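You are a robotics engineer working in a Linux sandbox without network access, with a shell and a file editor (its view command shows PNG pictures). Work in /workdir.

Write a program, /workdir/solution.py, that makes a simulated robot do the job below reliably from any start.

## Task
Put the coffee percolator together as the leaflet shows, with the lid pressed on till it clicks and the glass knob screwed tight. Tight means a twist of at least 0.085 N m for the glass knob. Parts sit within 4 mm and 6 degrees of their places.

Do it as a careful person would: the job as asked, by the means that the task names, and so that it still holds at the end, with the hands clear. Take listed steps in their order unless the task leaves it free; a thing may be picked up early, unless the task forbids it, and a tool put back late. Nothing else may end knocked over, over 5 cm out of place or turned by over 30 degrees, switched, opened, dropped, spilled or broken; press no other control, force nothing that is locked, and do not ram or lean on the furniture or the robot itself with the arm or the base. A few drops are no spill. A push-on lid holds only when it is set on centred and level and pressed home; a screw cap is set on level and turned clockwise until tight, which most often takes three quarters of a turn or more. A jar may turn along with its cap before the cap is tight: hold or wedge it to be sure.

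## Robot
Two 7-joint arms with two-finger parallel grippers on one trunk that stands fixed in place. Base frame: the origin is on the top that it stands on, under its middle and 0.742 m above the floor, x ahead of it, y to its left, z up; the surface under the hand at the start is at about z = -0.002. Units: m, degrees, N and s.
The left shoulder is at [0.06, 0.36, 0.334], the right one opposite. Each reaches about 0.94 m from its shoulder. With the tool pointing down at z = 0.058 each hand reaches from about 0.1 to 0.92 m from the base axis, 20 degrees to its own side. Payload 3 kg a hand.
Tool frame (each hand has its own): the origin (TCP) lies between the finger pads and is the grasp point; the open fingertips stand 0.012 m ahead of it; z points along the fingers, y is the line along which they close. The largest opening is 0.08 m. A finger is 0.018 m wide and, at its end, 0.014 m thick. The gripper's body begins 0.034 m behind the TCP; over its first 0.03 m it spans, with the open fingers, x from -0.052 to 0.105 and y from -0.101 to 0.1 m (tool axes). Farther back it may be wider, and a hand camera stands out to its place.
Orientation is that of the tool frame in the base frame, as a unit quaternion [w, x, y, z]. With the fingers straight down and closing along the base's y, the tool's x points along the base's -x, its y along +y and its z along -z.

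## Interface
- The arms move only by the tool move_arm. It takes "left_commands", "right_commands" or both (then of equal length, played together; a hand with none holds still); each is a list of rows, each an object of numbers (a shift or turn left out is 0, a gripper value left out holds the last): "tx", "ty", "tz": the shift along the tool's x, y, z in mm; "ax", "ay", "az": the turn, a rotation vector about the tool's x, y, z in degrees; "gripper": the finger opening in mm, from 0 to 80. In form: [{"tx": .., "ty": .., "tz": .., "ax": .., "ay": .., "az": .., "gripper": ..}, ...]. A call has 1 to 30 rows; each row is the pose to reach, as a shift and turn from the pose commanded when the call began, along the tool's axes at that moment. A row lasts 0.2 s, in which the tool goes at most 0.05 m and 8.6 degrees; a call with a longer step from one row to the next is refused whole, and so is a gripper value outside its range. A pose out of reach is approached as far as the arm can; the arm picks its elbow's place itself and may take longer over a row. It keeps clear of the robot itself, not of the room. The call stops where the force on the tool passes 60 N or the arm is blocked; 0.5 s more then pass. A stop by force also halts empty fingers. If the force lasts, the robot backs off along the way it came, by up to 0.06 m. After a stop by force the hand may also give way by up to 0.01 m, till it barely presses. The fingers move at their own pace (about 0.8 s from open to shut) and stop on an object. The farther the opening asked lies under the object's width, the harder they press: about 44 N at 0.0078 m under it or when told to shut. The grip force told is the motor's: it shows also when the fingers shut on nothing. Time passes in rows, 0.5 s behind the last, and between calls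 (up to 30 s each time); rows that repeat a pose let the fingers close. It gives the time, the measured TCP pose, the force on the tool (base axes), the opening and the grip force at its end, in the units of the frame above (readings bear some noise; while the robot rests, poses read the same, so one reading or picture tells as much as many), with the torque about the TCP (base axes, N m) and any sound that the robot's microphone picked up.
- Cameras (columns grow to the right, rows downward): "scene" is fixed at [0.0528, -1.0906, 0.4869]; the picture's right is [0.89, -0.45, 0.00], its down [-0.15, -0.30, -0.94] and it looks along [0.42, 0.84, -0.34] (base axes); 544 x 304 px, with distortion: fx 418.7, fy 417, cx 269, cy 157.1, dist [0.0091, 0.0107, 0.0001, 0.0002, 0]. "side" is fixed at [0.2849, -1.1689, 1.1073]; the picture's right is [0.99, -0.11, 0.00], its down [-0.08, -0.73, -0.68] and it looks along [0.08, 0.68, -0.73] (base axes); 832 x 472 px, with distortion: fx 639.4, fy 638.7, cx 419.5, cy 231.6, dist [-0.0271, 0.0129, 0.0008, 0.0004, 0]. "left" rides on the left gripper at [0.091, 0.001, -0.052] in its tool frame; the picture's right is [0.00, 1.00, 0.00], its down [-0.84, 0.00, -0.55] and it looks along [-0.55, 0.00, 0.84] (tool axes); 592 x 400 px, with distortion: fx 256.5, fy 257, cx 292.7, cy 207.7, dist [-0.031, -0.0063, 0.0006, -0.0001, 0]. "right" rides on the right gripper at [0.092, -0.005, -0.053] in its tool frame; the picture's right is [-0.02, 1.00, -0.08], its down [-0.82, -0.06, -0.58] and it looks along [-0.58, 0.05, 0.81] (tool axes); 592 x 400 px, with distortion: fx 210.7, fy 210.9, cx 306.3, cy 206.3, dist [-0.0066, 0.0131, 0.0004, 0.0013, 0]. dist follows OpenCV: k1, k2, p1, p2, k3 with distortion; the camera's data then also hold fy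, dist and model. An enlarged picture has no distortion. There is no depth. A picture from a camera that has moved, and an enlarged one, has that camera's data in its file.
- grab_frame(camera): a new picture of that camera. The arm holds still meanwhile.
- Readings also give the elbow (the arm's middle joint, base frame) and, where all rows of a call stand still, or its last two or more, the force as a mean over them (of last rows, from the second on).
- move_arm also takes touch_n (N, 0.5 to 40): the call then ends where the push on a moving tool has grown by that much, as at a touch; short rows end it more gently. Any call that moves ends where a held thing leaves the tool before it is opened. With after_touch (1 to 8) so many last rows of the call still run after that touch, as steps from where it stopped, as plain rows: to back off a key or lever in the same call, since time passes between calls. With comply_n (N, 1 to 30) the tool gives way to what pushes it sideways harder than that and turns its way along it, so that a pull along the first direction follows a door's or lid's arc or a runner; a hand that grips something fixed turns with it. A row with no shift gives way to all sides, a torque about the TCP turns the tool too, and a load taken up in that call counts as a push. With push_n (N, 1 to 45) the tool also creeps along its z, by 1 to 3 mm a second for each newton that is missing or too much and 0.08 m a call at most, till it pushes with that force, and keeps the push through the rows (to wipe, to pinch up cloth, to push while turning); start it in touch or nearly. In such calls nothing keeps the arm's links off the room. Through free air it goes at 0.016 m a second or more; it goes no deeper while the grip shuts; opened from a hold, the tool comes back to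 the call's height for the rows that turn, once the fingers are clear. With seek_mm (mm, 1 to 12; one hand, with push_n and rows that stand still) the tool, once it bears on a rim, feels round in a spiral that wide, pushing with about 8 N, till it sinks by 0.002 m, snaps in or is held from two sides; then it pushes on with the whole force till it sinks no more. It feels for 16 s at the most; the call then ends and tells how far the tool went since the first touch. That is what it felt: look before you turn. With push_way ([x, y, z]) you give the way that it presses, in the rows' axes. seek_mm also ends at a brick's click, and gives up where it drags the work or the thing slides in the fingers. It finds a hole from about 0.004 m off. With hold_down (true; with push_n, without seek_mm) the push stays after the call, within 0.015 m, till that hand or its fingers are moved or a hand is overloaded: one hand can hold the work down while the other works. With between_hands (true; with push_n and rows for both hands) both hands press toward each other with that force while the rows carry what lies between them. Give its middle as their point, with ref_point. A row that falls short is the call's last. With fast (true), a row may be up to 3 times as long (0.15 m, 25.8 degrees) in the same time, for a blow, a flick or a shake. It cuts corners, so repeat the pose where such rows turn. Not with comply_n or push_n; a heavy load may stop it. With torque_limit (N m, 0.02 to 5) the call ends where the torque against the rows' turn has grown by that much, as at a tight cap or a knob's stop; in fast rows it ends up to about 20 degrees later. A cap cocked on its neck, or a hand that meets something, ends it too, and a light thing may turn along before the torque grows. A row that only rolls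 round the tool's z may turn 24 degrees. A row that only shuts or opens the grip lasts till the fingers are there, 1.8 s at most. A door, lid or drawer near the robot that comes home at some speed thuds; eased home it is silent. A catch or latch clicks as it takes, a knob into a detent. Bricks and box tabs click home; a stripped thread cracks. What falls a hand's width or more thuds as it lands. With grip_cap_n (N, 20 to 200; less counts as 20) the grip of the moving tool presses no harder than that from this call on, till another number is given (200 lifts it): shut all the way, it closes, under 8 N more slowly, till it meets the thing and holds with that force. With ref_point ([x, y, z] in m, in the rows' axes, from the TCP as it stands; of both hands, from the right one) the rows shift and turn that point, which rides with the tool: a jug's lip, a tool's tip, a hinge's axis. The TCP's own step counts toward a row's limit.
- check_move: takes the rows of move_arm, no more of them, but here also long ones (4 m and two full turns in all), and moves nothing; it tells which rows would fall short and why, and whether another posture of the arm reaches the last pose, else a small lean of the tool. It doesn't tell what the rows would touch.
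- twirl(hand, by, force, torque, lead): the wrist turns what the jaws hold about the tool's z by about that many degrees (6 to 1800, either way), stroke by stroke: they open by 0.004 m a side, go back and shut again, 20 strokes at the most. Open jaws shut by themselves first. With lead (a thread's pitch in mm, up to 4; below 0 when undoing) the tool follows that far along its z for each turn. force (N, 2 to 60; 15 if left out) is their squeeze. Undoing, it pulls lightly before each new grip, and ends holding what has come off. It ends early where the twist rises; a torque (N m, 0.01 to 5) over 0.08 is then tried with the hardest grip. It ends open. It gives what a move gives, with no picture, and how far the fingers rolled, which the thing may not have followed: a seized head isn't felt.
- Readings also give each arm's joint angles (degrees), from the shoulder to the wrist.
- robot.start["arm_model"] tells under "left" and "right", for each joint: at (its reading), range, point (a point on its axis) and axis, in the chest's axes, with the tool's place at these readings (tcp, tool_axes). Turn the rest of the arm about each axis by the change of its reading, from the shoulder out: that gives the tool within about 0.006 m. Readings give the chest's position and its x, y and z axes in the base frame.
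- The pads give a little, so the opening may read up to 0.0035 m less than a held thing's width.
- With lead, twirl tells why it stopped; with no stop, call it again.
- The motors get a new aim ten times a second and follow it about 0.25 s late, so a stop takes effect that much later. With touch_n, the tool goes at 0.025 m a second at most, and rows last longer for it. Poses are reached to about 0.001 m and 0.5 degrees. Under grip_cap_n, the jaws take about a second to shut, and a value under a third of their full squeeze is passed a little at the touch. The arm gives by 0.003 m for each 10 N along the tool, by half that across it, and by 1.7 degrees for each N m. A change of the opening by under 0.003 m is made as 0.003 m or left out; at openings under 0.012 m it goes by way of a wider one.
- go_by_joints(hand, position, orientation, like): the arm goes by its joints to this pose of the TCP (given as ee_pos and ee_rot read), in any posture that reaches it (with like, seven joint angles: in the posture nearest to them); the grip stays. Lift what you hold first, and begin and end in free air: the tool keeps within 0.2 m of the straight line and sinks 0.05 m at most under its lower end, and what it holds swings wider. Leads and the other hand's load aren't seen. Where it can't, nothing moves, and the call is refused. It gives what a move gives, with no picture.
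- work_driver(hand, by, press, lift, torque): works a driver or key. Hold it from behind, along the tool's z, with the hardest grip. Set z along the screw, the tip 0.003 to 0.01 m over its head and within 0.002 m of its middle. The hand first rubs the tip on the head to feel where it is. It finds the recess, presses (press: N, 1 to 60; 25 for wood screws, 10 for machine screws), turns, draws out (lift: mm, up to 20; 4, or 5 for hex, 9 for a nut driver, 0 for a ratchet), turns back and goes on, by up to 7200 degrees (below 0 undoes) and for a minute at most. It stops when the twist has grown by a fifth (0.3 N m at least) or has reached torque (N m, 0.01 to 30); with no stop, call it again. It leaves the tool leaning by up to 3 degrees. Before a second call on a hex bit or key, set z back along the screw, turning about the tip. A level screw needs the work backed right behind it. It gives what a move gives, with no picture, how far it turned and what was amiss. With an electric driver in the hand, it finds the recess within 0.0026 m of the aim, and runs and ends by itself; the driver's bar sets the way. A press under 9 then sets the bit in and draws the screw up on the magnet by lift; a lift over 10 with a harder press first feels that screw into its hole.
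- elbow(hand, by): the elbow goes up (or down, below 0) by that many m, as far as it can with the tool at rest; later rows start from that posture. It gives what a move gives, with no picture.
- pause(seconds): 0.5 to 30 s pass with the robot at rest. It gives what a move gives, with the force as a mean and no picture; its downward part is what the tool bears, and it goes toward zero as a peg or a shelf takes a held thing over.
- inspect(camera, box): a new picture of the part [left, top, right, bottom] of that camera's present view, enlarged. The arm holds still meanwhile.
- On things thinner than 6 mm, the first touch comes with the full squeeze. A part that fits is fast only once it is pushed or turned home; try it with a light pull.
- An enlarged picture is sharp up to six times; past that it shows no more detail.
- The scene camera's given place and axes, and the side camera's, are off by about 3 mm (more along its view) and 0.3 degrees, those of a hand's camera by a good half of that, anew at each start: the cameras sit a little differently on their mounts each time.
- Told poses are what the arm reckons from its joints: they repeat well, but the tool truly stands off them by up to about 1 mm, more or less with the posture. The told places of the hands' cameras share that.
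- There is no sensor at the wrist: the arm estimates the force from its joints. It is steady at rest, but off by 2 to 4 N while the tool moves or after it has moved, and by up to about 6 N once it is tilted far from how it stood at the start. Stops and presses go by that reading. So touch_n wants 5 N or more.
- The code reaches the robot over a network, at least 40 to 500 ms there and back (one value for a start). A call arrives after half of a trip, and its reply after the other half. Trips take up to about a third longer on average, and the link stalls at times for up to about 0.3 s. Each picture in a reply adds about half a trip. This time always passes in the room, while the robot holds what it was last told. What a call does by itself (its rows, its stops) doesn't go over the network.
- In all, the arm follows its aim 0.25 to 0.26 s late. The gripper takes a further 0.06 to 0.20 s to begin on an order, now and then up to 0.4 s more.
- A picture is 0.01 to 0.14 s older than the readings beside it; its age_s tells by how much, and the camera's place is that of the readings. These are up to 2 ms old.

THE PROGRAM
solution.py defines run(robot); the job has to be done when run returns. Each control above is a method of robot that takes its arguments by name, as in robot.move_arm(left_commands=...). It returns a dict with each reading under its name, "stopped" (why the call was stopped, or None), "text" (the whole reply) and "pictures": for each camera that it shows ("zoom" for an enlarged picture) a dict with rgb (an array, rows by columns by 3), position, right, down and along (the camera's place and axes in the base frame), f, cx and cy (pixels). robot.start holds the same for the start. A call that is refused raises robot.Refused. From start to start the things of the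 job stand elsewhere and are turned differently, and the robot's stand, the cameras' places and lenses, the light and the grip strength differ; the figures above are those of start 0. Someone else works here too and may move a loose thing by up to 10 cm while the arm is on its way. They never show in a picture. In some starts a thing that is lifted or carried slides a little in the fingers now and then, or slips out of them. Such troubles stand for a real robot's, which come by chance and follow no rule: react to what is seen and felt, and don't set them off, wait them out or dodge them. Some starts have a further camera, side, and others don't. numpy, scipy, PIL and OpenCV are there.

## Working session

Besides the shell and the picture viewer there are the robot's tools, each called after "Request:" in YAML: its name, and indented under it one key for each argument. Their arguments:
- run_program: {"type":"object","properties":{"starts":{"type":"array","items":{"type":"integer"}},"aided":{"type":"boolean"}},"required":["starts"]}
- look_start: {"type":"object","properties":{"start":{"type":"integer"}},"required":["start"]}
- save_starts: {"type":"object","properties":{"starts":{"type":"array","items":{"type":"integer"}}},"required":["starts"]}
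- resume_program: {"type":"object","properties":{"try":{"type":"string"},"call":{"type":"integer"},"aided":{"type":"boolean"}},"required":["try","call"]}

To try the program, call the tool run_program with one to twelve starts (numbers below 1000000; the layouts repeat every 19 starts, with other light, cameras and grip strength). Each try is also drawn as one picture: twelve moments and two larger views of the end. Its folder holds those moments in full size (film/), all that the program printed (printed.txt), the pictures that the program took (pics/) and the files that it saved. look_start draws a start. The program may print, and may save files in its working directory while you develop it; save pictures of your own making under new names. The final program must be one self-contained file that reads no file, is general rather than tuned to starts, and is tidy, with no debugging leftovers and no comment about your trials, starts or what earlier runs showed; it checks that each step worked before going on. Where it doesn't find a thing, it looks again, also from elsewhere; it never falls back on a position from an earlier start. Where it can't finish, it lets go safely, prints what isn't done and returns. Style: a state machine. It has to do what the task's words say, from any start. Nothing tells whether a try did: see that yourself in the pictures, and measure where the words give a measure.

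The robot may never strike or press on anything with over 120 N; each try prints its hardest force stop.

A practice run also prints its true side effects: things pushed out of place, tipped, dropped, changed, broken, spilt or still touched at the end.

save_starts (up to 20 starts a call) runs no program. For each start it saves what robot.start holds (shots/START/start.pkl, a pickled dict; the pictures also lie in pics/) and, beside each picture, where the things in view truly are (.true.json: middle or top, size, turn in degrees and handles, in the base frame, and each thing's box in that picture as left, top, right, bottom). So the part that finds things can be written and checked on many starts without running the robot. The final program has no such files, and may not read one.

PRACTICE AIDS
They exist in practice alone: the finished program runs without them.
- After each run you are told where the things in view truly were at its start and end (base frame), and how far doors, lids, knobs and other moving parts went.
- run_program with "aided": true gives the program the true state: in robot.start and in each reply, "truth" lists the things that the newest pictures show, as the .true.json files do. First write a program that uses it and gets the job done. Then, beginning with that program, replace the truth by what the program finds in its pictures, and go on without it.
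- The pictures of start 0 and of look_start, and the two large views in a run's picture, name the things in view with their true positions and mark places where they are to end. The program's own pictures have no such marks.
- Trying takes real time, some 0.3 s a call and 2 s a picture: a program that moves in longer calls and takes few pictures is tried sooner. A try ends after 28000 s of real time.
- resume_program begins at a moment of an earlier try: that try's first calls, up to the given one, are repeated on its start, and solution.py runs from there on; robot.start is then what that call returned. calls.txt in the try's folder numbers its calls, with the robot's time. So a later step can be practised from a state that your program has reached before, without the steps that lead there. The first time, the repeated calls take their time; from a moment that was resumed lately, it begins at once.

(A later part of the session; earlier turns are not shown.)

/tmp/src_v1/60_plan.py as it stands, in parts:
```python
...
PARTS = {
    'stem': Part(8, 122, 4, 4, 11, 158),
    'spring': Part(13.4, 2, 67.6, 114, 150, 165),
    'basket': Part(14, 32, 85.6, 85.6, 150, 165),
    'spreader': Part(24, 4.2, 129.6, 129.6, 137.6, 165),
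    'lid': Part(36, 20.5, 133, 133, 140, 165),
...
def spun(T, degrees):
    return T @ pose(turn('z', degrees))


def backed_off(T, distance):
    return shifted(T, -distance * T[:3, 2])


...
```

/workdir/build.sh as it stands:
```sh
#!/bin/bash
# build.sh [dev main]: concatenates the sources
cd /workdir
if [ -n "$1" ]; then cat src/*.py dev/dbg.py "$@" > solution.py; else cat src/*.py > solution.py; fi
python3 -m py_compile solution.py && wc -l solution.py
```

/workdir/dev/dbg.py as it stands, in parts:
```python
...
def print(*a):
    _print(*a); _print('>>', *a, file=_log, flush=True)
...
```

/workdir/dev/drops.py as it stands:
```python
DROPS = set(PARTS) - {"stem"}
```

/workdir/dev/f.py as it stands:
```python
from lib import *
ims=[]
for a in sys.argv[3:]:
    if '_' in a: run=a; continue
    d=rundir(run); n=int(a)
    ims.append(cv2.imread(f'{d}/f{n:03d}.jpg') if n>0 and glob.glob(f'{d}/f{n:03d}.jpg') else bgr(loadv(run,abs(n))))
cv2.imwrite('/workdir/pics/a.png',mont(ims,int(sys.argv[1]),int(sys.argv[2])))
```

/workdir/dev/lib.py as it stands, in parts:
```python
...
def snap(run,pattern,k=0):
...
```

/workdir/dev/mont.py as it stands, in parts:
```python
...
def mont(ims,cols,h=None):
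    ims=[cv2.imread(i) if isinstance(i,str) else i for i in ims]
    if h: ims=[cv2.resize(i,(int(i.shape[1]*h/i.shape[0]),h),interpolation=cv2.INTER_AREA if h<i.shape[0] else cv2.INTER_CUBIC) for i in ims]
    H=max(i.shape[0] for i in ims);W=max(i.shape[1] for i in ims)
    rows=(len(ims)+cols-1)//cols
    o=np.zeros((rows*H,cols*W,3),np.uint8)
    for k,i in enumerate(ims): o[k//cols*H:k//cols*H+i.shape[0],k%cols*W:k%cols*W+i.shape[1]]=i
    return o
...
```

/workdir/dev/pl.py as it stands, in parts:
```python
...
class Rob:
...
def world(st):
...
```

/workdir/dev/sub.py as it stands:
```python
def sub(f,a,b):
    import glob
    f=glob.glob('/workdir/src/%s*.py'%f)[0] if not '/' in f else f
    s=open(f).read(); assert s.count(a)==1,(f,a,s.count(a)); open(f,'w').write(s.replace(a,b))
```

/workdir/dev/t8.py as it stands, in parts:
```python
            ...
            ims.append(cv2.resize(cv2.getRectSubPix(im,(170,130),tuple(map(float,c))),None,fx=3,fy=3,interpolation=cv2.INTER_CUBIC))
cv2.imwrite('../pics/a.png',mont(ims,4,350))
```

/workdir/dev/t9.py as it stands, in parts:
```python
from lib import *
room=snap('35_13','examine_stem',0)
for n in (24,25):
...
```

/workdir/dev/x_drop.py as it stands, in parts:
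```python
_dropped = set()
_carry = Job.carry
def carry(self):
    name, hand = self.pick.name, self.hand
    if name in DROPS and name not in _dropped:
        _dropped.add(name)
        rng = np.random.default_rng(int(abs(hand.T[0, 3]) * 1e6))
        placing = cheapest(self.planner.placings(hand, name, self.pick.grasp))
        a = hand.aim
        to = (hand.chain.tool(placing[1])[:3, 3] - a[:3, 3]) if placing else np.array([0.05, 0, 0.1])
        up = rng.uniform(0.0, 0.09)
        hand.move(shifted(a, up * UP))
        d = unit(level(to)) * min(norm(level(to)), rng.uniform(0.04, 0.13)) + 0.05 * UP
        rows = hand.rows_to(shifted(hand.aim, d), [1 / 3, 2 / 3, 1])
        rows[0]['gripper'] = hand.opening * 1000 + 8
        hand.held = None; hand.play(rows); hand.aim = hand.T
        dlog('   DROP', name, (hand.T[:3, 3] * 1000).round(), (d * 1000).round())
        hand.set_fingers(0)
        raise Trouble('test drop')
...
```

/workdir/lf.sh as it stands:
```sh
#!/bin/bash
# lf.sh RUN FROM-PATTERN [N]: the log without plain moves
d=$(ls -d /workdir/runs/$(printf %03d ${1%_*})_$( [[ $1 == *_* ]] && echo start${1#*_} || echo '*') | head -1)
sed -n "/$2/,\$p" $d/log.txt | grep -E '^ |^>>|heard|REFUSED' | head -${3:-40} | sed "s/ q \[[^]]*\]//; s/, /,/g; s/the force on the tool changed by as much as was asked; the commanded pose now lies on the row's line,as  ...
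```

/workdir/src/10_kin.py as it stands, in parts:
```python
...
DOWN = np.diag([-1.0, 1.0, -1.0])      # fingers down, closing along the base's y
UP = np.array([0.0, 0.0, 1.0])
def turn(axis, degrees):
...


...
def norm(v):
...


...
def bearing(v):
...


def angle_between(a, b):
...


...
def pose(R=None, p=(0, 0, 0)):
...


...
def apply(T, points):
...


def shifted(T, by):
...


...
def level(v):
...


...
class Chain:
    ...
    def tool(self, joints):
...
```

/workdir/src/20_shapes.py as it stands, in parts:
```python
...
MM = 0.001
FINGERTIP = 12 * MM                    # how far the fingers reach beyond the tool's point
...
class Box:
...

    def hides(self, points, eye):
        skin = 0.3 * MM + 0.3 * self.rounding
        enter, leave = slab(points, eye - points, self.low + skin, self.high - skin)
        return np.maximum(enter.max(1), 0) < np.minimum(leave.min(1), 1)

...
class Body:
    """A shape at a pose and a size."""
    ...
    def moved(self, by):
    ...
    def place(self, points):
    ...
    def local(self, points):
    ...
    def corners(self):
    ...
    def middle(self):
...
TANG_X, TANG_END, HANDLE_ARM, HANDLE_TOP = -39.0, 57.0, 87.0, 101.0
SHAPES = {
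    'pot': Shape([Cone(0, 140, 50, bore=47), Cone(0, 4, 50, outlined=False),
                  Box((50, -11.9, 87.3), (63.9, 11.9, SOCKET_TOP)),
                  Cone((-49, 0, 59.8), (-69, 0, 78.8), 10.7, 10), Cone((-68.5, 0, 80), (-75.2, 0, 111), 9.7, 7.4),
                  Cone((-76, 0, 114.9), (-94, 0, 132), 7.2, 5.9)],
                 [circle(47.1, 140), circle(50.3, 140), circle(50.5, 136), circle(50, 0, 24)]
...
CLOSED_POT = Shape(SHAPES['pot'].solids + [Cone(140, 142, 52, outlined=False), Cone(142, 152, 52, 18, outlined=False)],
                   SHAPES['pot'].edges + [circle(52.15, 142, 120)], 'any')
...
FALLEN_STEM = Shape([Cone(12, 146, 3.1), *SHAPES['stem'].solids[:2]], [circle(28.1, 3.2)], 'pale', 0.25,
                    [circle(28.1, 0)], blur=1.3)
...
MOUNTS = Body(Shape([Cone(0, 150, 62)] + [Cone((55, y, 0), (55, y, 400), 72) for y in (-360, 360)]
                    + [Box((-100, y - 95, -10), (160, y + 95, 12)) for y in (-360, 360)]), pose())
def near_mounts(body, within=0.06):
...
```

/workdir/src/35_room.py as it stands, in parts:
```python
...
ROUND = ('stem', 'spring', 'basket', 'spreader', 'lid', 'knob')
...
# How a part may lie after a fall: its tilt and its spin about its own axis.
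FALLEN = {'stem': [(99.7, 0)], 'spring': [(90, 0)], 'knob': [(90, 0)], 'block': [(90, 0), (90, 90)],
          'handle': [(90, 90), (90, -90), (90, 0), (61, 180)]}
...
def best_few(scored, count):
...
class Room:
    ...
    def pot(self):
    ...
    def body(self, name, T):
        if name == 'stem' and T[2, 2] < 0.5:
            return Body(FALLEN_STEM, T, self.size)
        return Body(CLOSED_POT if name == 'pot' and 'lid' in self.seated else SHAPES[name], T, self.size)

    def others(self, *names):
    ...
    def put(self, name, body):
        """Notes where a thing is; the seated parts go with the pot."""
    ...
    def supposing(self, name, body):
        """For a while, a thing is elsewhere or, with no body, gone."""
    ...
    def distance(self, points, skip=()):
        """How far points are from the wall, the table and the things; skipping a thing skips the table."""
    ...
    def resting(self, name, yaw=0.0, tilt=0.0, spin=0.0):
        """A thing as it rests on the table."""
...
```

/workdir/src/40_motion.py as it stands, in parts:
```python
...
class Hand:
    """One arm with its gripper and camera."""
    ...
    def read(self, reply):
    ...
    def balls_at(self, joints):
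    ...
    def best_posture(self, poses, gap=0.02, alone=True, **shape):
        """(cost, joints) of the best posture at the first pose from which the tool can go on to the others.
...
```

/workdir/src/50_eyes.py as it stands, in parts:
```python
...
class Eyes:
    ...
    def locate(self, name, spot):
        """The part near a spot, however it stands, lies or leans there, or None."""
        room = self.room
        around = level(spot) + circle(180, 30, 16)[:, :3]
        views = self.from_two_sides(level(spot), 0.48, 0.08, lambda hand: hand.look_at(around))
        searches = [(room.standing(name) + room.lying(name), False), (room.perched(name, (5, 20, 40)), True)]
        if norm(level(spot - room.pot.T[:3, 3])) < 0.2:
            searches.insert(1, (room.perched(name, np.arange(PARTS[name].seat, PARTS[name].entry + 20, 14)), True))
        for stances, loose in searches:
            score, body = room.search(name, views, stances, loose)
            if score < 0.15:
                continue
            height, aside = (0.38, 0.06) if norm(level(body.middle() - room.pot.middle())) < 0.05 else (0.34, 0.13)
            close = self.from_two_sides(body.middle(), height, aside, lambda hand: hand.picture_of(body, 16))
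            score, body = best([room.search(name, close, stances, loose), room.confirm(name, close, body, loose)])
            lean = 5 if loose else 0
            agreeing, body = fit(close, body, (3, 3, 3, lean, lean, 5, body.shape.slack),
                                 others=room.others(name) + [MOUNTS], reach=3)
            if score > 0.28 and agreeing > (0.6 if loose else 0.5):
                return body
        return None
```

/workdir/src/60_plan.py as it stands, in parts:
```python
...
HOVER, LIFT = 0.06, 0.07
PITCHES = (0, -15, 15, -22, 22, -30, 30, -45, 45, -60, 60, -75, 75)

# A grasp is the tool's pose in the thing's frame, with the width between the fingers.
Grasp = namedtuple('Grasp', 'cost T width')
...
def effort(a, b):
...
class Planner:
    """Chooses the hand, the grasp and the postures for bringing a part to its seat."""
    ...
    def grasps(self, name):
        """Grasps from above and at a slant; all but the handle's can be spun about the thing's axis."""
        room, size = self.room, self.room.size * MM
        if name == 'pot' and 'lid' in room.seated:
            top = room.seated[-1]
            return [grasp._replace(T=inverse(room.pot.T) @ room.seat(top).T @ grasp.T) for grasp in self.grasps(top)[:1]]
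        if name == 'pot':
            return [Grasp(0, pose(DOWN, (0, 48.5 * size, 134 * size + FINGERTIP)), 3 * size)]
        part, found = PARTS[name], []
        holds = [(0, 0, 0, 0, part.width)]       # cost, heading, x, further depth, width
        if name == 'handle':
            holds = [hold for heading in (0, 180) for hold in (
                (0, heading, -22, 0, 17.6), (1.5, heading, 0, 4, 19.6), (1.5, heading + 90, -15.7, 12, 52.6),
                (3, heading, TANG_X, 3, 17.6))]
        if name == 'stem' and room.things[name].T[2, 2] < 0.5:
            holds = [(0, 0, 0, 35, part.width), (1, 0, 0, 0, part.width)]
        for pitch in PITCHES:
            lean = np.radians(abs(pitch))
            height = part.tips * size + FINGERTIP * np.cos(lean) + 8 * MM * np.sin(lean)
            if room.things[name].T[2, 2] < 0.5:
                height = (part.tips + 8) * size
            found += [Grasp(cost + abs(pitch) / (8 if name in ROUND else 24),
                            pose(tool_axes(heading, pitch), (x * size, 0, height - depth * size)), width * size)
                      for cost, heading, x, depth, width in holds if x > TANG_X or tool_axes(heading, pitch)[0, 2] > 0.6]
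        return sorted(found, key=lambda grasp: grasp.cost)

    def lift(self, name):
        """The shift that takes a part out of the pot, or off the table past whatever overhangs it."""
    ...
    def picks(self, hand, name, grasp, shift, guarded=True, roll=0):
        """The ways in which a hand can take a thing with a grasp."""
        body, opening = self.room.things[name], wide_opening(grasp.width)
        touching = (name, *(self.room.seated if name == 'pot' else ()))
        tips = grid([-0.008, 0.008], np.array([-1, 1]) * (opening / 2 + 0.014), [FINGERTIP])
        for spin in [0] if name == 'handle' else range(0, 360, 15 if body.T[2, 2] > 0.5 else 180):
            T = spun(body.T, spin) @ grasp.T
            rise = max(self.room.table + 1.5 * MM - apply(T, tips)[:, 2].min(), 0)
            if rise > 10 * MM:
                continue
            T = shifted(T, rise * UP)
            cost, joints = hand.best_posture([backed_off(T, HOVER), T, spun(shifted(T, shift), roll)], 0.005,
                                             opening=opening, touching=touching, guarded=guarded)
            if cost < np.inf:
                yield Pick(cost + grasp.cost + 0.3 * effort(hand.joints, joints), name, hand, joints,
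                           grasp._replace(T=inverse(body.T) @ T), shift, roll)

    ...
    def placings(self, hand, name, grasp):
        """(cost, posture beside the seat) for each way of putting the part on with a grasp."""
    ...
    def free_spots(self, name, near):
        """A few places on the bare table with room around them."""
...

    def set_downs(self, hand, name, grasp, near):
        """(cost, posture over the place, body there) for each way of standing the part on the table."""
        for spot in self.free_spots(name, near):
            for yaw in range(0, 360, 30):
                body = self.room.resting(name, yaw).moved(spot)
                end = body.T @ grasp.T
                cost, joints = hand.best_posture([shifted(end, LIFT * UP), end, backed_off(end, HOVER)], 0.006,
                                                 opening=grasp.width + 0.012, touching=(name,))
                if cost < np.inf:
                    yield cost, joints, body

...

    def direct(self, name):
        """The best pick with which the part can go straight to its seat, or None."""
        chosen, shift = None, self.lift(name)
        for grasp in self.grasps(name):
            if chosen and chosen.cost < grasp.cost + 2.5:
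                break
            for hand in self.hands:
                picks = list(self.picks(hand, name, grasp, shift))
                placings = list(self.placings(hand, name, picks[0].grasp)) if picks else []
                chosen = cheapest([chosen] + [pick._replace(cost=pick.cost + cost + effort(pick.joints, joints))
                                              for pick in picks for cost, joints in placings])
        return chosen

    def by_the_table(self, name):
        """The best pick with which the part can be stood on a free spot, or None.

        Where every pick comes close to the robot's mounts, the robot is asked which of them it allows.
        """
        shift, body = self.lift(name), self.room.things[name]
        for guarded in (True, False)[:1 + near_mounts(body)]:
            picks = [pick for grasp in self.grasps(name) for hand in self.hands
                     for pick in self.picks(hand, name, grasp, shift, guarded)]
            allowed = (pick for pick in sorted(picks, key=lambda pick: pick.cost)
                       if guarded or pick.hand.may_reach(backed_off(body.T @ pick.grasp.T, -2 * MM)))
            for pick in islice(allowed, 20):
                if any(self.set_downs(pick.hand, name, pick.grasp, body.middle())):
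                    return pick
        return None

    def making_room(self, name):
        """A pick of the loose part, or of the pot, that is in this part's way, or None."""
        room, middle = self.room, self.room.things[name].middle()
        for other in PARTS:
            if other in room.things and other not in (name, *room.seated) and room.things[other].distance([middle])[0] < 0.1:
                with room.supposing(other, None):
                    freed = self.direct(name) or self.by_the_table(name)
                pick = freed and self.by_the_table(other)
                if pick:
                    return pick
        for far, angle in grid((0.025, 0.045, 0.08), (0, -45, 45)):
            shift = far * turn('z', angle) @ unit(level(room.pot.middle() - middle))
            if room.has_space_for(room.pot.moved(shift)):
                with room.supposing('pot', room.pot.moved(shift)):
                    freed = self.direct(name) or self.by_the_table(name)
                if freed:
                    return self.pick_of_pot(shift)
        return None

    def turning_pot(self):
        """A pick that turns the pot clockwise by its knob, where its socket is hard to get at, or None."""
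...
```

```bash
cd /workdir/dev; cat > p2.py <<'EOF'
from pl import *
def planner(room,st):
    r=Rob(st); L,R=Hand(r,'left',room),Hand(r,'right',room); L.other=R; R.other=L
    for h in (L,R): h.joints=h.REST.copy(); h.T=h.aim=h.chain.tool(h.joints); h.balls=h.balls_at(h.joints)
    return Planner(room,[L,R])
if __name__=='__main__':
  for run,st in (('36_7',7),('35_18',18)):
    room=snap(run,'approach_handle',-1); P=planner(room,st); b=room.things['handle']; print(run,b.T,P.lift('handle'))
    for g in P.grasps('handle'):
        for h in P.hands:
            ps=list(P.picks(h,'handle',g,P.lift('handle')))
            T=b.T@g.T
            if T[2,2]<-0.6: print(h.side,g.T[:3,3],T[:3,2],T[2,3],len(ps),len(list(P.set_downs(h,'handle',g,b.middle()))),len(list(P.placings(h,'handle',g))))
EOF
python3 p2.py; python3 f.py 3 330 36_7 -277 -109 109 -143 144 118
```

```text
36_7 [[ 0.2729  0.      0.9621  0.4957]
 [-0.9621  0.      0.2729 -0.3528]
 [-0.     -1.      0.      0.0068]
 [ 0.      0.      0.      1.    ]] [0.   0.   0.07]
left [-0.0152  0.      0.0767] [-0.6803 -0.1929 -0.7071] 0.006842492757156864 0 27 0
right [-0.0152  0.      0.0767] [-0.6803 -0.1929 -0.7071] 0.006842492757156864 0 36 0
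left [-0.0152  0.      0.0767] [-0.6803 -0.1929 -0.7071] 0.006842492757156864 0 20 0
right [-0.0152  0.      0.0767] [-0.6803 -0.1929 -0.7071] 0.006842492757156864 0 32 0
left [-0.0152  0.      0.0767] [-0.481  -0.1364 -0.866 ] 0.006842492757156864 0 17 0
right [-0.0152  0.      0.0767] [-0.481  -0.1364 -0.866 ] 0.006842492757156864 0 27 0
left [-0.0152  0.      0.0767] [-0.481  -0.1364 -0.866 ] 0.006842492757156864 0 0 0
right [-0.0152  0.      0.0767] [-0.481  -0.1364 -0.866 ] 0.006842492757156864 0 0 0
left [-0.0152  0.      0.0767] [-0.249  -0.0706 -0.9659] 0.006842492757156864 0 10 0
right [-0.0152  0.      0.0767] [-0.249  -0.0706 -0.9659] 0.006842492757156864 0 20 0
left [-0.0152  0.      0.0767] [-0.249  -0.0706 -0.9659] 0.006842492757156864 0 0 0
right [-0.0152  0.      0.0767] [-0.249  -0.0706 -0.9659] 0.006842492757156864 1 0 0
35_18 [[-0.8236  0.     -0.5672  0.1887]
 [ 0.5672 -0.     -0.8236 -0.1031]
 [-0.     -1.      0.      0.0086]
 [ 0.      0.      0.      1.    ]] [0.   0.   0.07]
left [-0.0152  0.      0.0767] [ 0.4011  0.5824 -0.7071] 0.008617075365491039 0 22 0
right [-0.0152  0.      0.0767] [ 0.4011  0.5824 -0.7071] 0.008617075365491039 0 21 0
left [-0.0152  0.      0.0767] [ 0.4011  0.5824 -0.7071] 0.008617075365491039 0 18 0
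right [-0.0152  0.      0.0767] [ 0.4011  0.5824 -0.7071] 0.008617075365491039 0 15 0
left [-0.0152  0.      0.0767] [ 0.2836  0.4118 -0.866 ] 0.008617075365491039 0 13 0
right [-0.0152  0.      0.0767] [ 0.2836  0.4118 -0.866 ] 0.008617075365491039 0 12 0
left [-0.0152  0.      0.0767] [ 0.2836  0.4118 -0.866 ] 0.008617075365491039 0 0 0
right [-0.0152  0.      0.0767] [ 0.2836  0.4118 -0.866 ] 0.008617075365491039 0 0 0
left [-0.0152  0.      0.0767] [ 0.1468  0.2132 -0.9659] 0.008617075365491039 0 12 0
right [-0.0152  0.      0.0767] [ 0.1468  0.2132 -0.9659] 0.008617075365491039 0 4 0
left [-0.0152  0.      0.0767] [ 0.1468  0.2132 -0.9659] 0.008617075365491039 0 0 0
right [-0.0152  0.      0.0767] [ 0.1468  0.2132 -0.9659] 0.008617075365491039 0 0 0
```

View /workdir/pics/a.png

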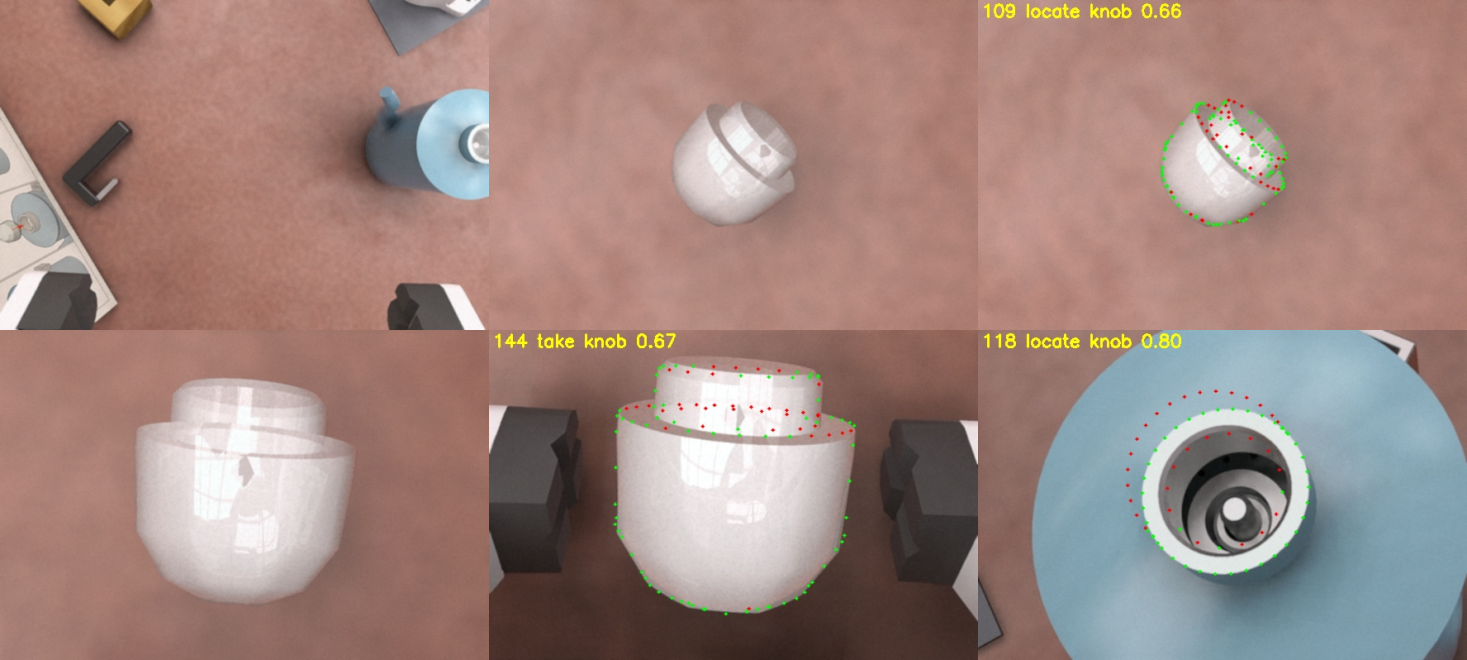

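```bash
cd /workdir; for f in runs/0*/log.txt; do python3 - $f <<'EOF'
import sys,re
L=open(sys.argv[1]).read().split('\n'); out=[]
for i,l in enumerate(L):
    if l.startswith('>>') and ('slipped' in l or 'sit well' in l):
        n=next((m for m in L[i:] if m.startswith('   locate')),'')
        out.append(l[3:14]+' '+n[n.find('true')+5:])
if out: print(sys.argv[1][5:-8],out)
EOF
done; ls runs | wc -l
```

```text
028_start10 ['basket: it  ([0.226, 0.041, 0.025], -17.0, 0)']
028_start6 ['stem: it sl ([0.427, 0.178, 0.065], -55.0, 0)', 'spreader: i ([0.454, 0.284, 0.001], -35.0, 0)']
033_start25 ['spreader: i ([0.439, 0.323, 0.001], -30.0, 0)', 'lid: it sli ([0.391, -0.336, 0.01], 109.0, 0)', 'lid: it sli ([0.389, -0.335, 0.01], 111.0, 0)', 'handle: it  ([0.192, -0.133, 0.004], -56.0, 90)']
035_start18 ['spreader: i ([0.493, -0.118, 0.006], 11.0, 0)']
58
```

```bash
cd /workdir/dev; cat > e1.py <<'EOF'
from sub import sub
sub('20', """    def hides(self, points, eye):
        return self.shape.hides(self.local(points), self.local(eye))
""", """    def lies(self):
        return self.T[2, 2] < 0.5

    def hides(self, points, eye):
        return self.shape.hides(self.local(points), self.local(eye))
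""")
sub('35', """        if name == 'stem' and T[2, 2] < 0.5:
            return Body(FALLEN_STEM, T, self.size)
        return Body(CLOSED_POT if name == 'pot' and 'lid' in self.seated else SHAPES[name], T, self.size)
""", """        body = Body(CLOSED_POT if name == 'pot' and 'lid' in self.seated else SHAPES[name], T, self.size)
        return Body(FALLEN_STEM, T, self.size) if name == 'stem' and body.lies() else body
""")
sub('35', "'knob': [(90, 0)]", "'knob': [(94, 0)]")
sub('50', """            height, aside = (0.38, 0.06) if norm(level(body.middle() - room.pot.middle())) < 0.05 else (0.34, 0.13)
""", """            in_pot = norm(level(body.middle() - room.pot.middle())) < 0.05 and 'lid' not in room.seated
            height, aside = (0.38, 0.06) if in_pot else (0.34 + 0.3 * body.middle()[2], 0.13)
""")
sub('60', "PITCHES = (0, -15, 15, -22, 22, -30, 30, -45, 45, -60, 60, -75, 75)", """PITCHES = (0, -15, 15, -22, 22, -30, 30, -45, 45, -60, 60, -75, 75)
LYING_PITCHES = PITCHES[1:] + (-90, 90, -110, 110, -130, 130)""")
sub('60', """        part, found = PARTS[name], []
""", """        part, lies, found = PARTS[name], room.things[name].lies(), []
""")
sub('60', """                (3, heading, TANG_X, 3, 17.6))]
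        if name == 'stem' and room.things[name].T[2, 2] < 0.5:
            holds = [(0, 0, 0, 35, part.width), (1, 0, 0, 0, part.width)]
        for pitch in PITCHES:
            lean = np.radians(abs(pitch))
            height = part.tips * size + FINGERTIP * np.cos(lean) + 8 * MM * np.sin(lean)
            if room.things[name].T[2, 2] < 0.5:
                height = (part.tips + 8) * size
""", """                (3, heading, TANG_X, 3, 17.6))]
            holds += [(2, heading, 0, 55, 20.4) for heading in range(0, 360, 90) if lies]
        if name == 'stem' and lies:
            holds = [(cost, 0, 0, depth, part.width) for cost, depth in enumerate((35, 0, 90))]
        for pitch in LYING_PITCHES if lies else PITCHES:
            lean = np.radians(90 if lies else abs(pitch))
            height = part.tips * size + FINGERTIP * np.cos(lean) + 8 * MM * np.sin(lean)
""")
sub('60', """        for spin in [0] if name == 'handle' else range(0, 360, 15 if body.T[2, 2] > 0.5 else 180):
            T = spun(body.T, spin) @ grasp.T
            rise = max(self.room.table + 1.5 * MM - apply(T, tips)[:, 2].min(), 0)
            if rise > 10 * MM:
""", """        for spin in [0] if name == 'handle' else range(0, 360, 180 if body.lies() else 15):
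            T = spun(body.T, spin) @ grasp.T
            rise = max(self.room.table + 1.5 * MM - apply(T, tips)[:, 2].min(), 0)
            if rise > 10 * MM or T[2, 2] > -0.2:
""")
s=open('../src/60_plan.py').read()
a=s.index("    def set_downs"); b=s.index("    def direct")
s=s[:a]+'''    def set_downs(self, hand, name, grasp, near, lying):
        """(cost, posture over the place, body there) for each way of standing or laying the part on the table."""
        ways = FALLEN.get(name, ()) if lying else [(0, 0)]
        if lying and name in ROUND:
            ways = [(tilt, spin - bearing(grasp.T[:3, 1])) for tilt, _ in ways for spin in (-90, 90)]
        stances = [self.room.resting(name, yaw, *way) for way in ways for yaw in range(0, 360, 30)]
        for spot in self.free_spots(name, near):
            for body in stances:
                body = body.moved(spot - level(body.middle()))
                end = body.T @ grasp.T
                if end[2, 2] < -0.2:
                    cost, joints = hand.best_posture([shifted(end, LIFT * UP), end, backed_off(end, HOVER)], 0.006,
                                                     opening=grasp.width + 0.012, touching=(name,))
                    if cost < np.inf:
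                        yield cost, joints, body

    def set_down(self, hand, name, grasp):
        """The best way of putting the held part on the table so that it can be taken further, or None."""
        for lying, further in ((False, self.direct), (True, self.by_the_table)):
            ways = self.set_downs(hand, name, grasp, hand.T[:3, 3], lying)
            ways = best_few(((-way[0] - effort(hand.joints, way[1]), way) for way in ways), 12)
            for way in ways:
                with self.room.supposing(name, way[2]):
                    if further(name):
                        return way
            if ways:
                return ways[0]
        return None

'''+s[b:]
open('../src/60_plan.py','w').write(s)
sub('60', '''    def by_the_table(self, name):
        """The best pick with which the part can be stood on a free spot, or None.''', '''    def by_the_table(self, name, lying=False):
        """The best pick with which the part can be stood or laid on a free spot, or None.''')
sub('60', "pick.grasp, body.middle())):", "pick.grasp, body.middle(), lying)):")
sub('60', '''    def making_room(self, name):''', '''    def pick_of(self, name):
        return self.direct(name) or self.by_the_table(name) or self.by_the_table(name, lying=True)

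    def making_room(self, name):''')
s=open('../src/60_plan.py').read()
s=s.replace("freed = self.direct(name) or self.by_the_table(name)","freed = self.pick_of(name)")
s=s.replace("""self.turning_pot()) or self.direct(name) or self.by_the_table(name) \\
            or self.making_room(name)""","self.turning_pot()) or self.pick_of(name) or self.making_room(name)")
open('../src/60_plan.py','w').write(s)
EOF
python3 e1.py; cat > p3.py <<'EOF'
from p2 import *
def chain(P,room,name,maxn=5):
    out=[]
    for i in range(maxn):
        k=P.direct(name)
        if k: return out+['D'+tag(k)[4:]],True
        k=P.by_the_table(name); t='T'
        if not k: k=P.by_the_table(name,True); t='L'
        if not k: k=P.making_room(name); t='R'
        if not k: return out+['NONE'],False
        out.append(t+(tag(k) if t=='R' else tag(k)[4:]))
        if k.name=='pot': room.put('pot',room.pot.moved(k.shift)); continue
        h=k.hand; j=h.joints; h.joints=k.joints; h.T=h.chain.tool(k.joints); room.things.pop(k.name)
        w=P.set_down(h,k.name,k.grasp); h.joints=j
        if not w: return out+['NOSET'],False
        room.put(k.name,w[2])
    return out+['LOOP'],False
if __name__=='__main__':
  for run,st,n in (('36_7',7,'handle'),('35_18',18,'handle')):
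    room=snap(run,'approach_'+n,-1); P=planner(room,st); t=time.time()
    print(run,chain(P,room,n),time.time()-t)
  for run,st,mid,yaw in (('35_7',7,(0.3893,-0.1105,0.013),-98.6),('35_2',2,(0.343,0.0215,0.006),160.3),('35_13',13,(0.378,0.1365,0.0126),48.5)):
    room=snap(run,'examine_stem',0); P=planner(room,st); t=time.time()
    b=room.resting('stem',yaw,99.7); room.put('stem',b.moved(level(np.array(mid)-b.middle())))
    print(run,chain(P,room,'stem'),time.time()-t)
EOF
python3 p3.py
```

```text
36_7 (['Lr6.0 p90 x-15', 'Tr5.2 p45 x-15', 'Dl4.2 p15 x-21'], True) 9.912213325500488
35_18 (['Ll6.9 p90 x0', 'Tr6.8 p-75 x-15', 'Dr5.0 p15 x-21'], True) 32.84196853637695
35_7 (['Rpot l0.6 p-0', 'Ll15.0 pnan', 'Tl9.2 p60', 'Dl2.0 p-0'], True) 19.97936749458313
35_2 (['Rpot l0.6 p-0', 'Tr11.0 p60', 'Dl2.9 p-0'], True) 15.304402828216553
35_13 (['Tl10.1 p60', 'Dl2.1 p-0'], True) 4.81061863899231/workdir/dev/pl.py:16: RuntimeWarning: invalid value encountered in arcsin
  def tag(k): return '%s%s%.1f p%.0f'%(k.name[:3]+' ',k.hand.side[0],k.cost,np.degrees(np.arcsin(-k.grasp.T[2,0])))+(' x%.0f'%(k.grasp.T[0,3]*1000) if k.name=='handle' else '') if k else 'NONE'
```

```bash
cd /workdir/dev; sed -i 's/np.degrees(np.arcsin(-k.grasp.T\[2,0\]))/angle_between(k.grasp.T[:3,2],-UP)/' pl.py; cat > p4.py <<'EOF'
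from p3 import *
def case(seed):
    rng=np.random.default_rng(seed); st=seed%19; name=['stem','spring','knob','handle'][seed%4]
    room,_=world(st); P=planner(room,st)
    for n in PARTS:
        if n==name: break
        room.seated.append(n)
    room.put('pot',room.pot)
    if name not in room.things: return None
    a=room.things.pop(name).middle()
    for _ in range(500):
        u=rng.uniform(0,1)**2; at=a+(room.pot.middle()-a)*u+rng.normal(0,0.05,3)
        b=room.resting(name,rng.uniform(0,360),*FALLEN[name][rng.integers(len(FALLEN[name]))]); b=b.moved(level(at-b.middle()))
        c=b.corners(); pts=np.vstack([c]+[c*(1-t)+c[::-1]*t for t in (.2,.35,.5)]+[b.place(np.outer(np.linspace(0,b.shape.length,20),UP))])
        if min(room.distance(pts,(name,)).min(),MOUNTS.distance(pts).min())>0.001: break
    room.put(name,b)
    return room,P,name,st,b
if __name__=='__main__':
  for seed in eval(sys.argv[1]):
    c=case(seed)
    if not c: continue
    room,P,name,st,b=c; t=time.time()
    out,ok=chain(P,room,name)
    print(seed,st,name,'OK' if ok else 'FAIL',b.middle().round(2),round(angle_between(b.T[:3,2],UP)),'|'.join(out),'t%.0f'%(time.time()-t),flush=True)
EOF
export OMP_NUM_THREADS=1; (timeout 560 python3 p4.py "range(0,60)" > /tmp/a.txt 2>&1 &  timeout 560 python3 p4.py "range(60,120)" > /tmp/b.txt 2>&1; wait); cat /tmp/a.txt /tmp/b.txt | grep -c OK; grep -hv OK /tmp/a.txt /tmp/b.txt; grep -h OK /tmp/a.txt | head -16
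```

```text
54
5 5 spring FAIL [ 0.25 -0.07 -0.  ] 90 Ll13.2 p90|Ll12.7 p90|Ll12.7 p90|Ll12.7 p90|Ll12.7 p90|LOOP t39
10 10 knob FAIL [ 0.27 -0.16  0.02] 94 NONE t10
19 0 handle FAIL [ 0.51 -0.29  0.01] 90 NONE t16
63 6 handle FAIL [ 0.14 -0.49  0.  ] 90 NONE t9
0 0 stem OK [0.37 0.03 0.01] 100 Ll12.5 p75|Tl9.3 p60|Dl2.1 p0 t14
1 1 spring OK [ 0.39  0.54 -0.  ] 90 Rlid l3.5 p22|Dl10.6 p45 t3
2 2 knob OK [0.24 0.09 0.01] 94 Lr18.0 p130|Dr15.1 p75 t31
3 3 handle OK [ 0.39 -0.08  0.01] 90 Tr5.2 p45 x-16|Dl5.2 p15 x-22 t6
4 4 stem OK [ 0.25 -0.19  0.01] 100 Ll14.6 p90|Tr12.0 p75|Dr2.3 p0 t13
6 6 knob OK [ 0.43 -0.21  0.01] 94 Rpot l0.6 p0|Dl12.0 p60 t4
7 7 handle OK [ 0.41 -0.27  0.01] 90 Ll6.6 p90 x0|Tr5.2 p45 x-15|Dl4.2 p15 x-21 t36
8 8 stem OK [0.42 0.09 0.  ] 100 Tr9.9 p60|Dl3.1 p0 t7
9 9 spring OK [ 0.26  0.03 -0.  ] 90 Rspr l1.4 p0|Ll12.8 p90|Dl12.1 p60 t45
11 11 handle OK [ 0.43 -0.13  0.  ] 90 Tr5.2 p45 x-15|Dl6.2 p15 x-22 t10
12 12 stem OK [0.4  0.28 0.01] 100 Tl11.8 p60|Dr2.8 p0 t7
13 13 spring OK [0.15 0.03 0.  ] 90 Dr15.3 p75 t1
14 14 knob OK [ 0.5  -0.22  0.02] 94 Dl12.9 p60 t1
15 15 handle OK [ 0.31 -0.22  0.03] 61 Tl5.5 p60 x0|Dl5.3 p15 x-21 t8
16 16 stem OK [0.41 0.22 0.01] 100 Tr10.4 p60|Dl2.3 p0 t9
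17 17 spring OK [ 0.4  -0.07  0.  ] 90 Lr16.4 p110|Ll12.3 p90|Dl10.8 p45 t82
```

```bash
cd /workdir/dev; cat > e1.py <<'EOF'
from sub import sub
sub('60', "for lying, further in ((False, self.direct), (True, self.by_the_table)):", "for lying in (False, True):")
sub('60', "if further(name):", "if self.direct(name) or lying and self.by_the_table(name):")
EOF
python3 e1.py; export OMP_NUM_THREADS=1; python3 p4.py "[5,17]"; cat > p5.py <<'EOF'
from p4 import *
ims=[]
for seed in eval(sys.argv[1]):
    room,P,name,st,b=case(seed); im=np.full((500,500,3),255,np.uint8); c=b.middle()
    for n,o in list(room.things.items())+[('m',MOUNTS)]:
        for s in o.shape.solids:
            p=((o.place(s.corners)-c)[:,[1,0]]*-1000+250).astype(np.int32)
            cv2.polylines(im,[cv2.convexHull(p)],True,(0,0,255) if n==name else (0,0,0))
    cv2.putText(im,str(seed),(5,20),0,.7,(0,0,0),2); ims.append(im)
cv2.imwrite('../pics/a.png',mont(ims,4,400))
EOF
python3 p5.py "[5,10,19,63]"
```

```text
5 5 spring OK [ 0.25 -0.07 -0.  ] 90 Ll13.2 p90|Dl15.4 p75 t6
17 17 spring OK [ 0.4  -0.07  0.  ] 90 Lr16.4 p110|Dl13.8 p60 t9
```

View /workdir/pics/a.png

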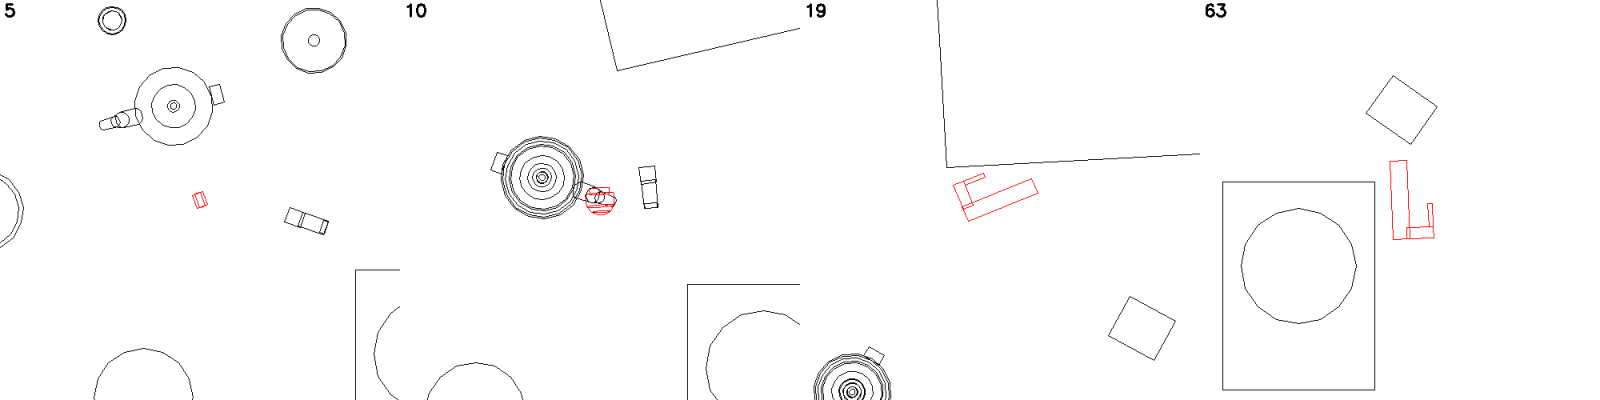

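```bash
cd /workdir/dev; cat > e1.py <<'EOF'
from sub import sub
sub('60', '''    def lift(self, name):''', '''    def end_grasps(self, name):
        """Grasps that close along a lying part's axis. They serve only to lay it elsewhere."""
        if name not in END_HOLDS or not self.room.things[name].lies():
            return []
        x, z, width = np.array(END_HOLDS[name]) * self.room.size * MM
        return [Grasp(8, pose(turn('ZX', (heading, roll)) @ DOWN, (x, 0, z)), width)
                for heading in ((0, 180) if name == 'handle' else (50, 70, 90, 110, 130)) for roll in (-90, 90)]

    def lift(self, name):''')
sub('60', """-130, 130)""", """-130, 130)
END_HOLDS = {'spring': (0, 9, 18), 'knob': (0, 16.5, 33), 'handle': (-23.3, 94, 14)}       # x, z and width in mm""")
sub('60', """        for guarded in (True, False)[:1 + near_mounts(body)]:
            picks = [pick for grasp in self.grasps(name) for hand in self.hands
                     for pick in self.picks(hand, name, grasp, shift, guarded)]""", """        grasps = self.grasps(name) + self.end_grasps(name) * lying
        for guarded in (True, False)[:1 + near_mounts(body)]:
            picks = [pick for grasp in grasps for hand in self.hands for pick in self.picks(hand, name, grasp, shift, guarded)]""")
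sub('70', """        hand.heard, self.turned = '', 0.0
""", """        home = end + min(4, 0.65 * (part.entry - end)) + 2 * (name == 'knob' and self.slants())
        hand.heard, self.turned = '', 0.0
""")
sub('70', "if self.height() < end + min(4, 0.65 * (part.entry - end)):", "if self.height() < home:")
sub('70', "if angle_between(self.hand.T[:3, 2], -UP) > 4:", "if self.slants():")
sub('70', """    def clicked(self):""", """    def slants(self):
        return angle_between(self.hand.T[:3, 2], -UP) > 4

    def clicked(self):""")
EOF
python3 e1.py; export OMP_NUM_THREADS=1; python3 p4.py "[10,19,63,2,6]"; cd ..; echo 'DROPS = set(PARTS)' > dev/drops.py; ./build.sh dev/m_job.py dev/drops.py dev/x_drop.py
```

```text
10 10 knob FAIL [ 0.27 -0.16  0.02] 94 NONE t14
19 0 handle OK [ 0.51 -0.29  0.01] 90 Lr9.5 p90 x-22|Tr5.5 p45 x-15|Dr4.2 p15 x-20 t12
63 6 handle OK [ 0.14 -0.49  0.  ] 90 Lr18.0 p90 x-22|Tr5.4 p45 x-15|Dl5.8 p0 x0 t14
2 2 knob OK [0.24 0.09 0.01] 94 Lr18.0 p130|Dr15.1 p75 t10
6 6 knob OK [ 0.43 -0.21  0.01] 94 Rpot l0.6 p0|Dl12.0 p60 t5
2222 solution.py
```

Request:
run_program:
  starts: [2,13,4,8]
  aided: true

```text
start 2: the program ran to its end; ended at 1044 s after 662 calls; force stops 0; side effects: perc handle was dropped, not set down; perc lid was dropped, not set down; picture: runs/037_start2/film.png
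truly, at the start (base frame, m): percolator pot middle [0.314, -0.036, 0.06], turned -152.0 degrees; pump stem middle [0.457, -0.01, 0.063], turned 75.0 degrees; brass spring middle [0.369, 0.077, -0.001], turned -34.0 degrees; coffee basket middle [0.268, -0.194, 0.016], turned 149.0 degrees; spreader plate middle [0.54, 0.168, -0.002], turned 136.0 degrees; pot handle middle [0.39, -0.257, 0.041], turned -4.0 degrees; pot lid middle [0.194, 0.288, 0.007], turned -93.0 degrees; glass knob middle [0.266, 0.126, 0.007], turned 48.0 degrees; leaflet middle [0.55, -0.283, 0.123], turned -95.0 degrees
truly, at the end (base frame, m): percolator pot middle [0.321, -0.041, 0.06], turned -175.0 degrees; pump stem middle [0.304, -0.042, 0.067], turned 58.0 degrees; brass spring middle [0.304, -0.042, 0.067], turned -63.0 degrees; coffee basket middle [0.304, -0.042, 0.101], turned 161.0 degrees; spreader plate middle [0.304, -0.042, 0.125], turned 49.0 degrees; pot handle middle [0.226, -0.049, 0.068], turned -175.0 degrees; pot lid middle [0.305, -0.042, 0.139], turned -143.0 degrees; glass knob middle [0.305, -0.042, 0.164], turned 2.0 degrees
stem: test drop
spring: test drop
basket: test drop
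spreader: test drop
lid: test drop
knob: test drop
handle: test drop
The percolator is put together.

start 13: the program ran to its end; ended at 1179 s after 613 calls; force stops 0; side effects: perc stem was dropped, not set down; picture: runs/037_start13/film.png
truly, at the start (base frame, m): percolator pot middle [0.335, 0.034, 0.066], turned -98.0 degrees; pump stem middle [0.233, 0.308, 0.069], turned 148.0 degrees; brass spring middle [0.213, -0.116, 0.007], turned -137.0 degrees; coffee basket middle [0.351, 0.327, 0.024], turned -54.0 degrees; spreader plate middle [0.5, 0.078, 0.006], turned -3.0 degrees; pot handle middle [0.168, -0.283, 0.048], turned 140.0 degrees; pot lid middle [0.413, -0.126, 0.014], turned 8.0 degrees; glass knob middle [0.273, -0.176, 0.015], turned 173.0 degrees; leaflet middle [0.609, -0.25, 0.131], turned -95.0 degrees
truly, at the end (base frame, m): percolator pot middle [0.335, 0.034, 0.066], turned -98.0 degrees; pump stem middle [0.337, 0.319, 0.053], turned 124.0 degrees; brass spring middle [0.213, -0.116, 0.007], turned -137.0 degrees; coffee basket middle [0.354, 0.329, 0.024], turned -54.0 degrees; spreader plate middle [0.5, 0.078, 0.006], turned -3.0 degrees; pot handle middle [0.168, -0.283, 0.048], turned 140.0 degrees; pot lid middle [0.413, -0.126, 0.014], turned 8.0 degrees; glass knob middle [0.273, -0.176, 0.015], turned 173.0 degrees
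stem: test drop
stem: it is not to be seen there
stem: it is not to be seen there
stem: it is not to be seen there
stem: it is not to be seen there
stem: it is not to be seen there
stem: it is not to be seen there
stem: it is not to be seen there
stem: it is not to be seen there
stem: it is not to be seen there
stem: it is not to be seen there
stem: it is not to be seen there
stem: it is not to be seen there
Not done: stem, spring, basket, spreader, lid, knob, handle not put on.

start 4: the program ran to its end; ended at 488 s after 374 calls; force stops 0; side effects: none; picture: runs/037_start4/film.png
truly, at the start (base frame, m): percolator pot middle [0.271, 0.024, 0.057], turned 16.0 degrees; pump stem middle [0.276, -0.231, 0.06], turned -140.0 degrees; brass spring middle [0.168, -0.148, 0.0], turned -130.0 degrees; coffee basket middle [0.024, 0.117, 0.016], turned 104.0 degrees; spreader plate middle [0.307, 0.289, -0.001], turned 138.0 degrees; pot handle middle [0.379, -0.092, 0.039], turned -37.0 degrees; pot lid middle [0.306, -0.43, 0.007], turned -15.0 degrees; leaflet middle [0.535, -0.27, 0.116], turned -92.0 degrees
truly, at the end (base frame, m): percolator pot middle [0.271, 0.024, 0.057], turned 16.0 degrees; pump stem middle [0.276, -0.231, 0.06], turned -140.0 degrees; brass spring middle [0.168, -0.148, 0.0], turned -130.0 degrees; coffee basket middle [0.024, 0.117, 0.016], turned 104.0 degrees; spreader plate middle [0.307, 0.289, -0.001], turned 138.0 degrees; pot handle middle [0.379, -0.092, 0.039], turned -37.0 degrees; pot lid middle [0.306, -0.43, 0.007], turned -15.0 degrees; glass knob middle [0.175, -0.29, 0.008], turned -47.0 degrees
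stem: the pot is not to be seen
stem: the pot is not to be seen
stem: the pot is not to be seen
stem: the pot is not to be seen
stem: the pot is not to be seen
stem: the pot is not to be seen
stem: the pot is not to be seen
stem: the pot is not to be seen
stem: the pot is not to be seen
stem: the pot is not to be seen
stem: the pot is not to be seen
stem: the pot is not to be seen
stem: the pot is not to be seen
Not done: stem, spring, basket, spreader, lid, knob, handle not put on.

start 8: the program ran to its end; ended at 1584 s after 989 calls; force stops 0; side effects: perc knob was dropped, not set down; picture: runs/037_start8/film.png
truly, at the start (base frame, m): percolator pot middle [0.245, -0.109, 0.058], turned -87.0 degrees; pump stem middle [0.512, 0.081, 0.061], turned -43.0 degrees; brass spring middle [0.219, -0.283, 0.0], turned 172.0 degrees; coffee basket middle [0.266, 0.102, 0.016], turned -81.0 degrees; spreader plate middle [0.467, -0.006, -0.002], turned -20.0 degrees; pot handle middle [0.355, -0.226, 0.04], turned 81.0 degrees; pot lid middle [0.352, -0.342, 0.007], turned 93.0 degrees; glass knob middle [0.212, -0.445, 0.007], turned -104.0 degrees; handle block middle [0.321, -0.513, 0.025], turned 72.0 degrees; leaflet middle [0.577, -0.497, 0.128], turned -100.0 degrees
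truly, at the end (base frame, m): percolator pot middle [0.245, -0.111, 0.058], turned -87.0 degrees; pump stem middle [0.246, -0.128, 0.065], turned -84.0 degrees; brass spring middle [0.246, -0.128, 0.065], turned 164.0 degrees; coffee basket middle [0.246, -0.129, 0.099], turned -100.0 degrees; spreader plate middle [0.246, -0.129, 0.121], turned -49.0 degrees; pot handle middle [0.378, -0.178, 0.011], turned 45.0 degrees; pot lid middle [0.246, -0.127, 0.135], turned 149.0 degrees; glass knob middle [0.212, -0.432, 0.008], turned 146.0 degrees
stem: test drop
spring: test drop
basket: test drop
spreader: test drop
lid: test drop
knob: test drop
the right hand did not arrive: out of reach
the right hand did not arrive: out of reach
the right hand did not arrive: out of reach
the right hand did not arrive: out of reach
knob: the knob is not where it was
knob: the knob is not where it was
knob: the knob is not where it was
knob: the knob is not between the fingers
knob: the knob is not where it was
knob: it is not to be seen there
knob: it is not to be seen there
knob: it is not to be seen there
knob: it is not to be seen there
knob: it is not to be seen there
knob: it is not to be seen there
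knob: the knob is not where it was
Not done: knob, handle not put on.
```

```bash
cd /workdir; ./lf.sh 37_4 "survey" 6; cat dev/t4.py; cd dev; python3 f.py 4 230 37_4 -5 -6 -7 -8 -9 -15 -16 -17
```

```text
 search pot v2..18 8 score 0.23 (([283., 26., 63.]),'tilt 0 yaw -1') cpu 4
>> stem: the pot is not to be seen
 search pot v19..34 8 score 0.20 (([284., 25., 63.]),'tilt 0 yaw 179') cpu 5
>> stem: the pot is not to be seen
 search pot v35..50 8 score 0.24 (([285., 23., 63.]),'tilt 0 yaw -88') cpu 6
>> stem: the pot is not to be seen
from lib import *
for run in sys.argv[1:]:
    room=snap(run,'approach_stem'); V=[loadv(run,n) for n in range(2,19) if n!=10]; out=[]; t0=time.process_time()
    if run=='33_25': room.things['handle']=room.resting('handle',-119,61,180); room.things['handle']=room.things['handle'].moved(level((.121,-.474,0)-room.things['handle'].middle()))
    for n in ('lid','basket','spreader','stem','knob','block','handle','spring'):
        if n not in room.things: continue
        old=room.things.pop(n); st=room.standing(n)+room.lying(n)*(n in('handle','knob') and run in ('33_25','28_10'))
        s,b=room.search(n,V,st); f,c=room.search(n,V,st,avoid=[old.middle()]+list(old.corners()))
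        room.put(n,old); out.append('%s %.2f(%.0f)/%.2f'%(n[:4],s,norm(level(b.middle()-old.middle()))*1000,f))
    print(run,' '.join(out),'t%.0f'%(time.process_time()-t0),flush=True)
```

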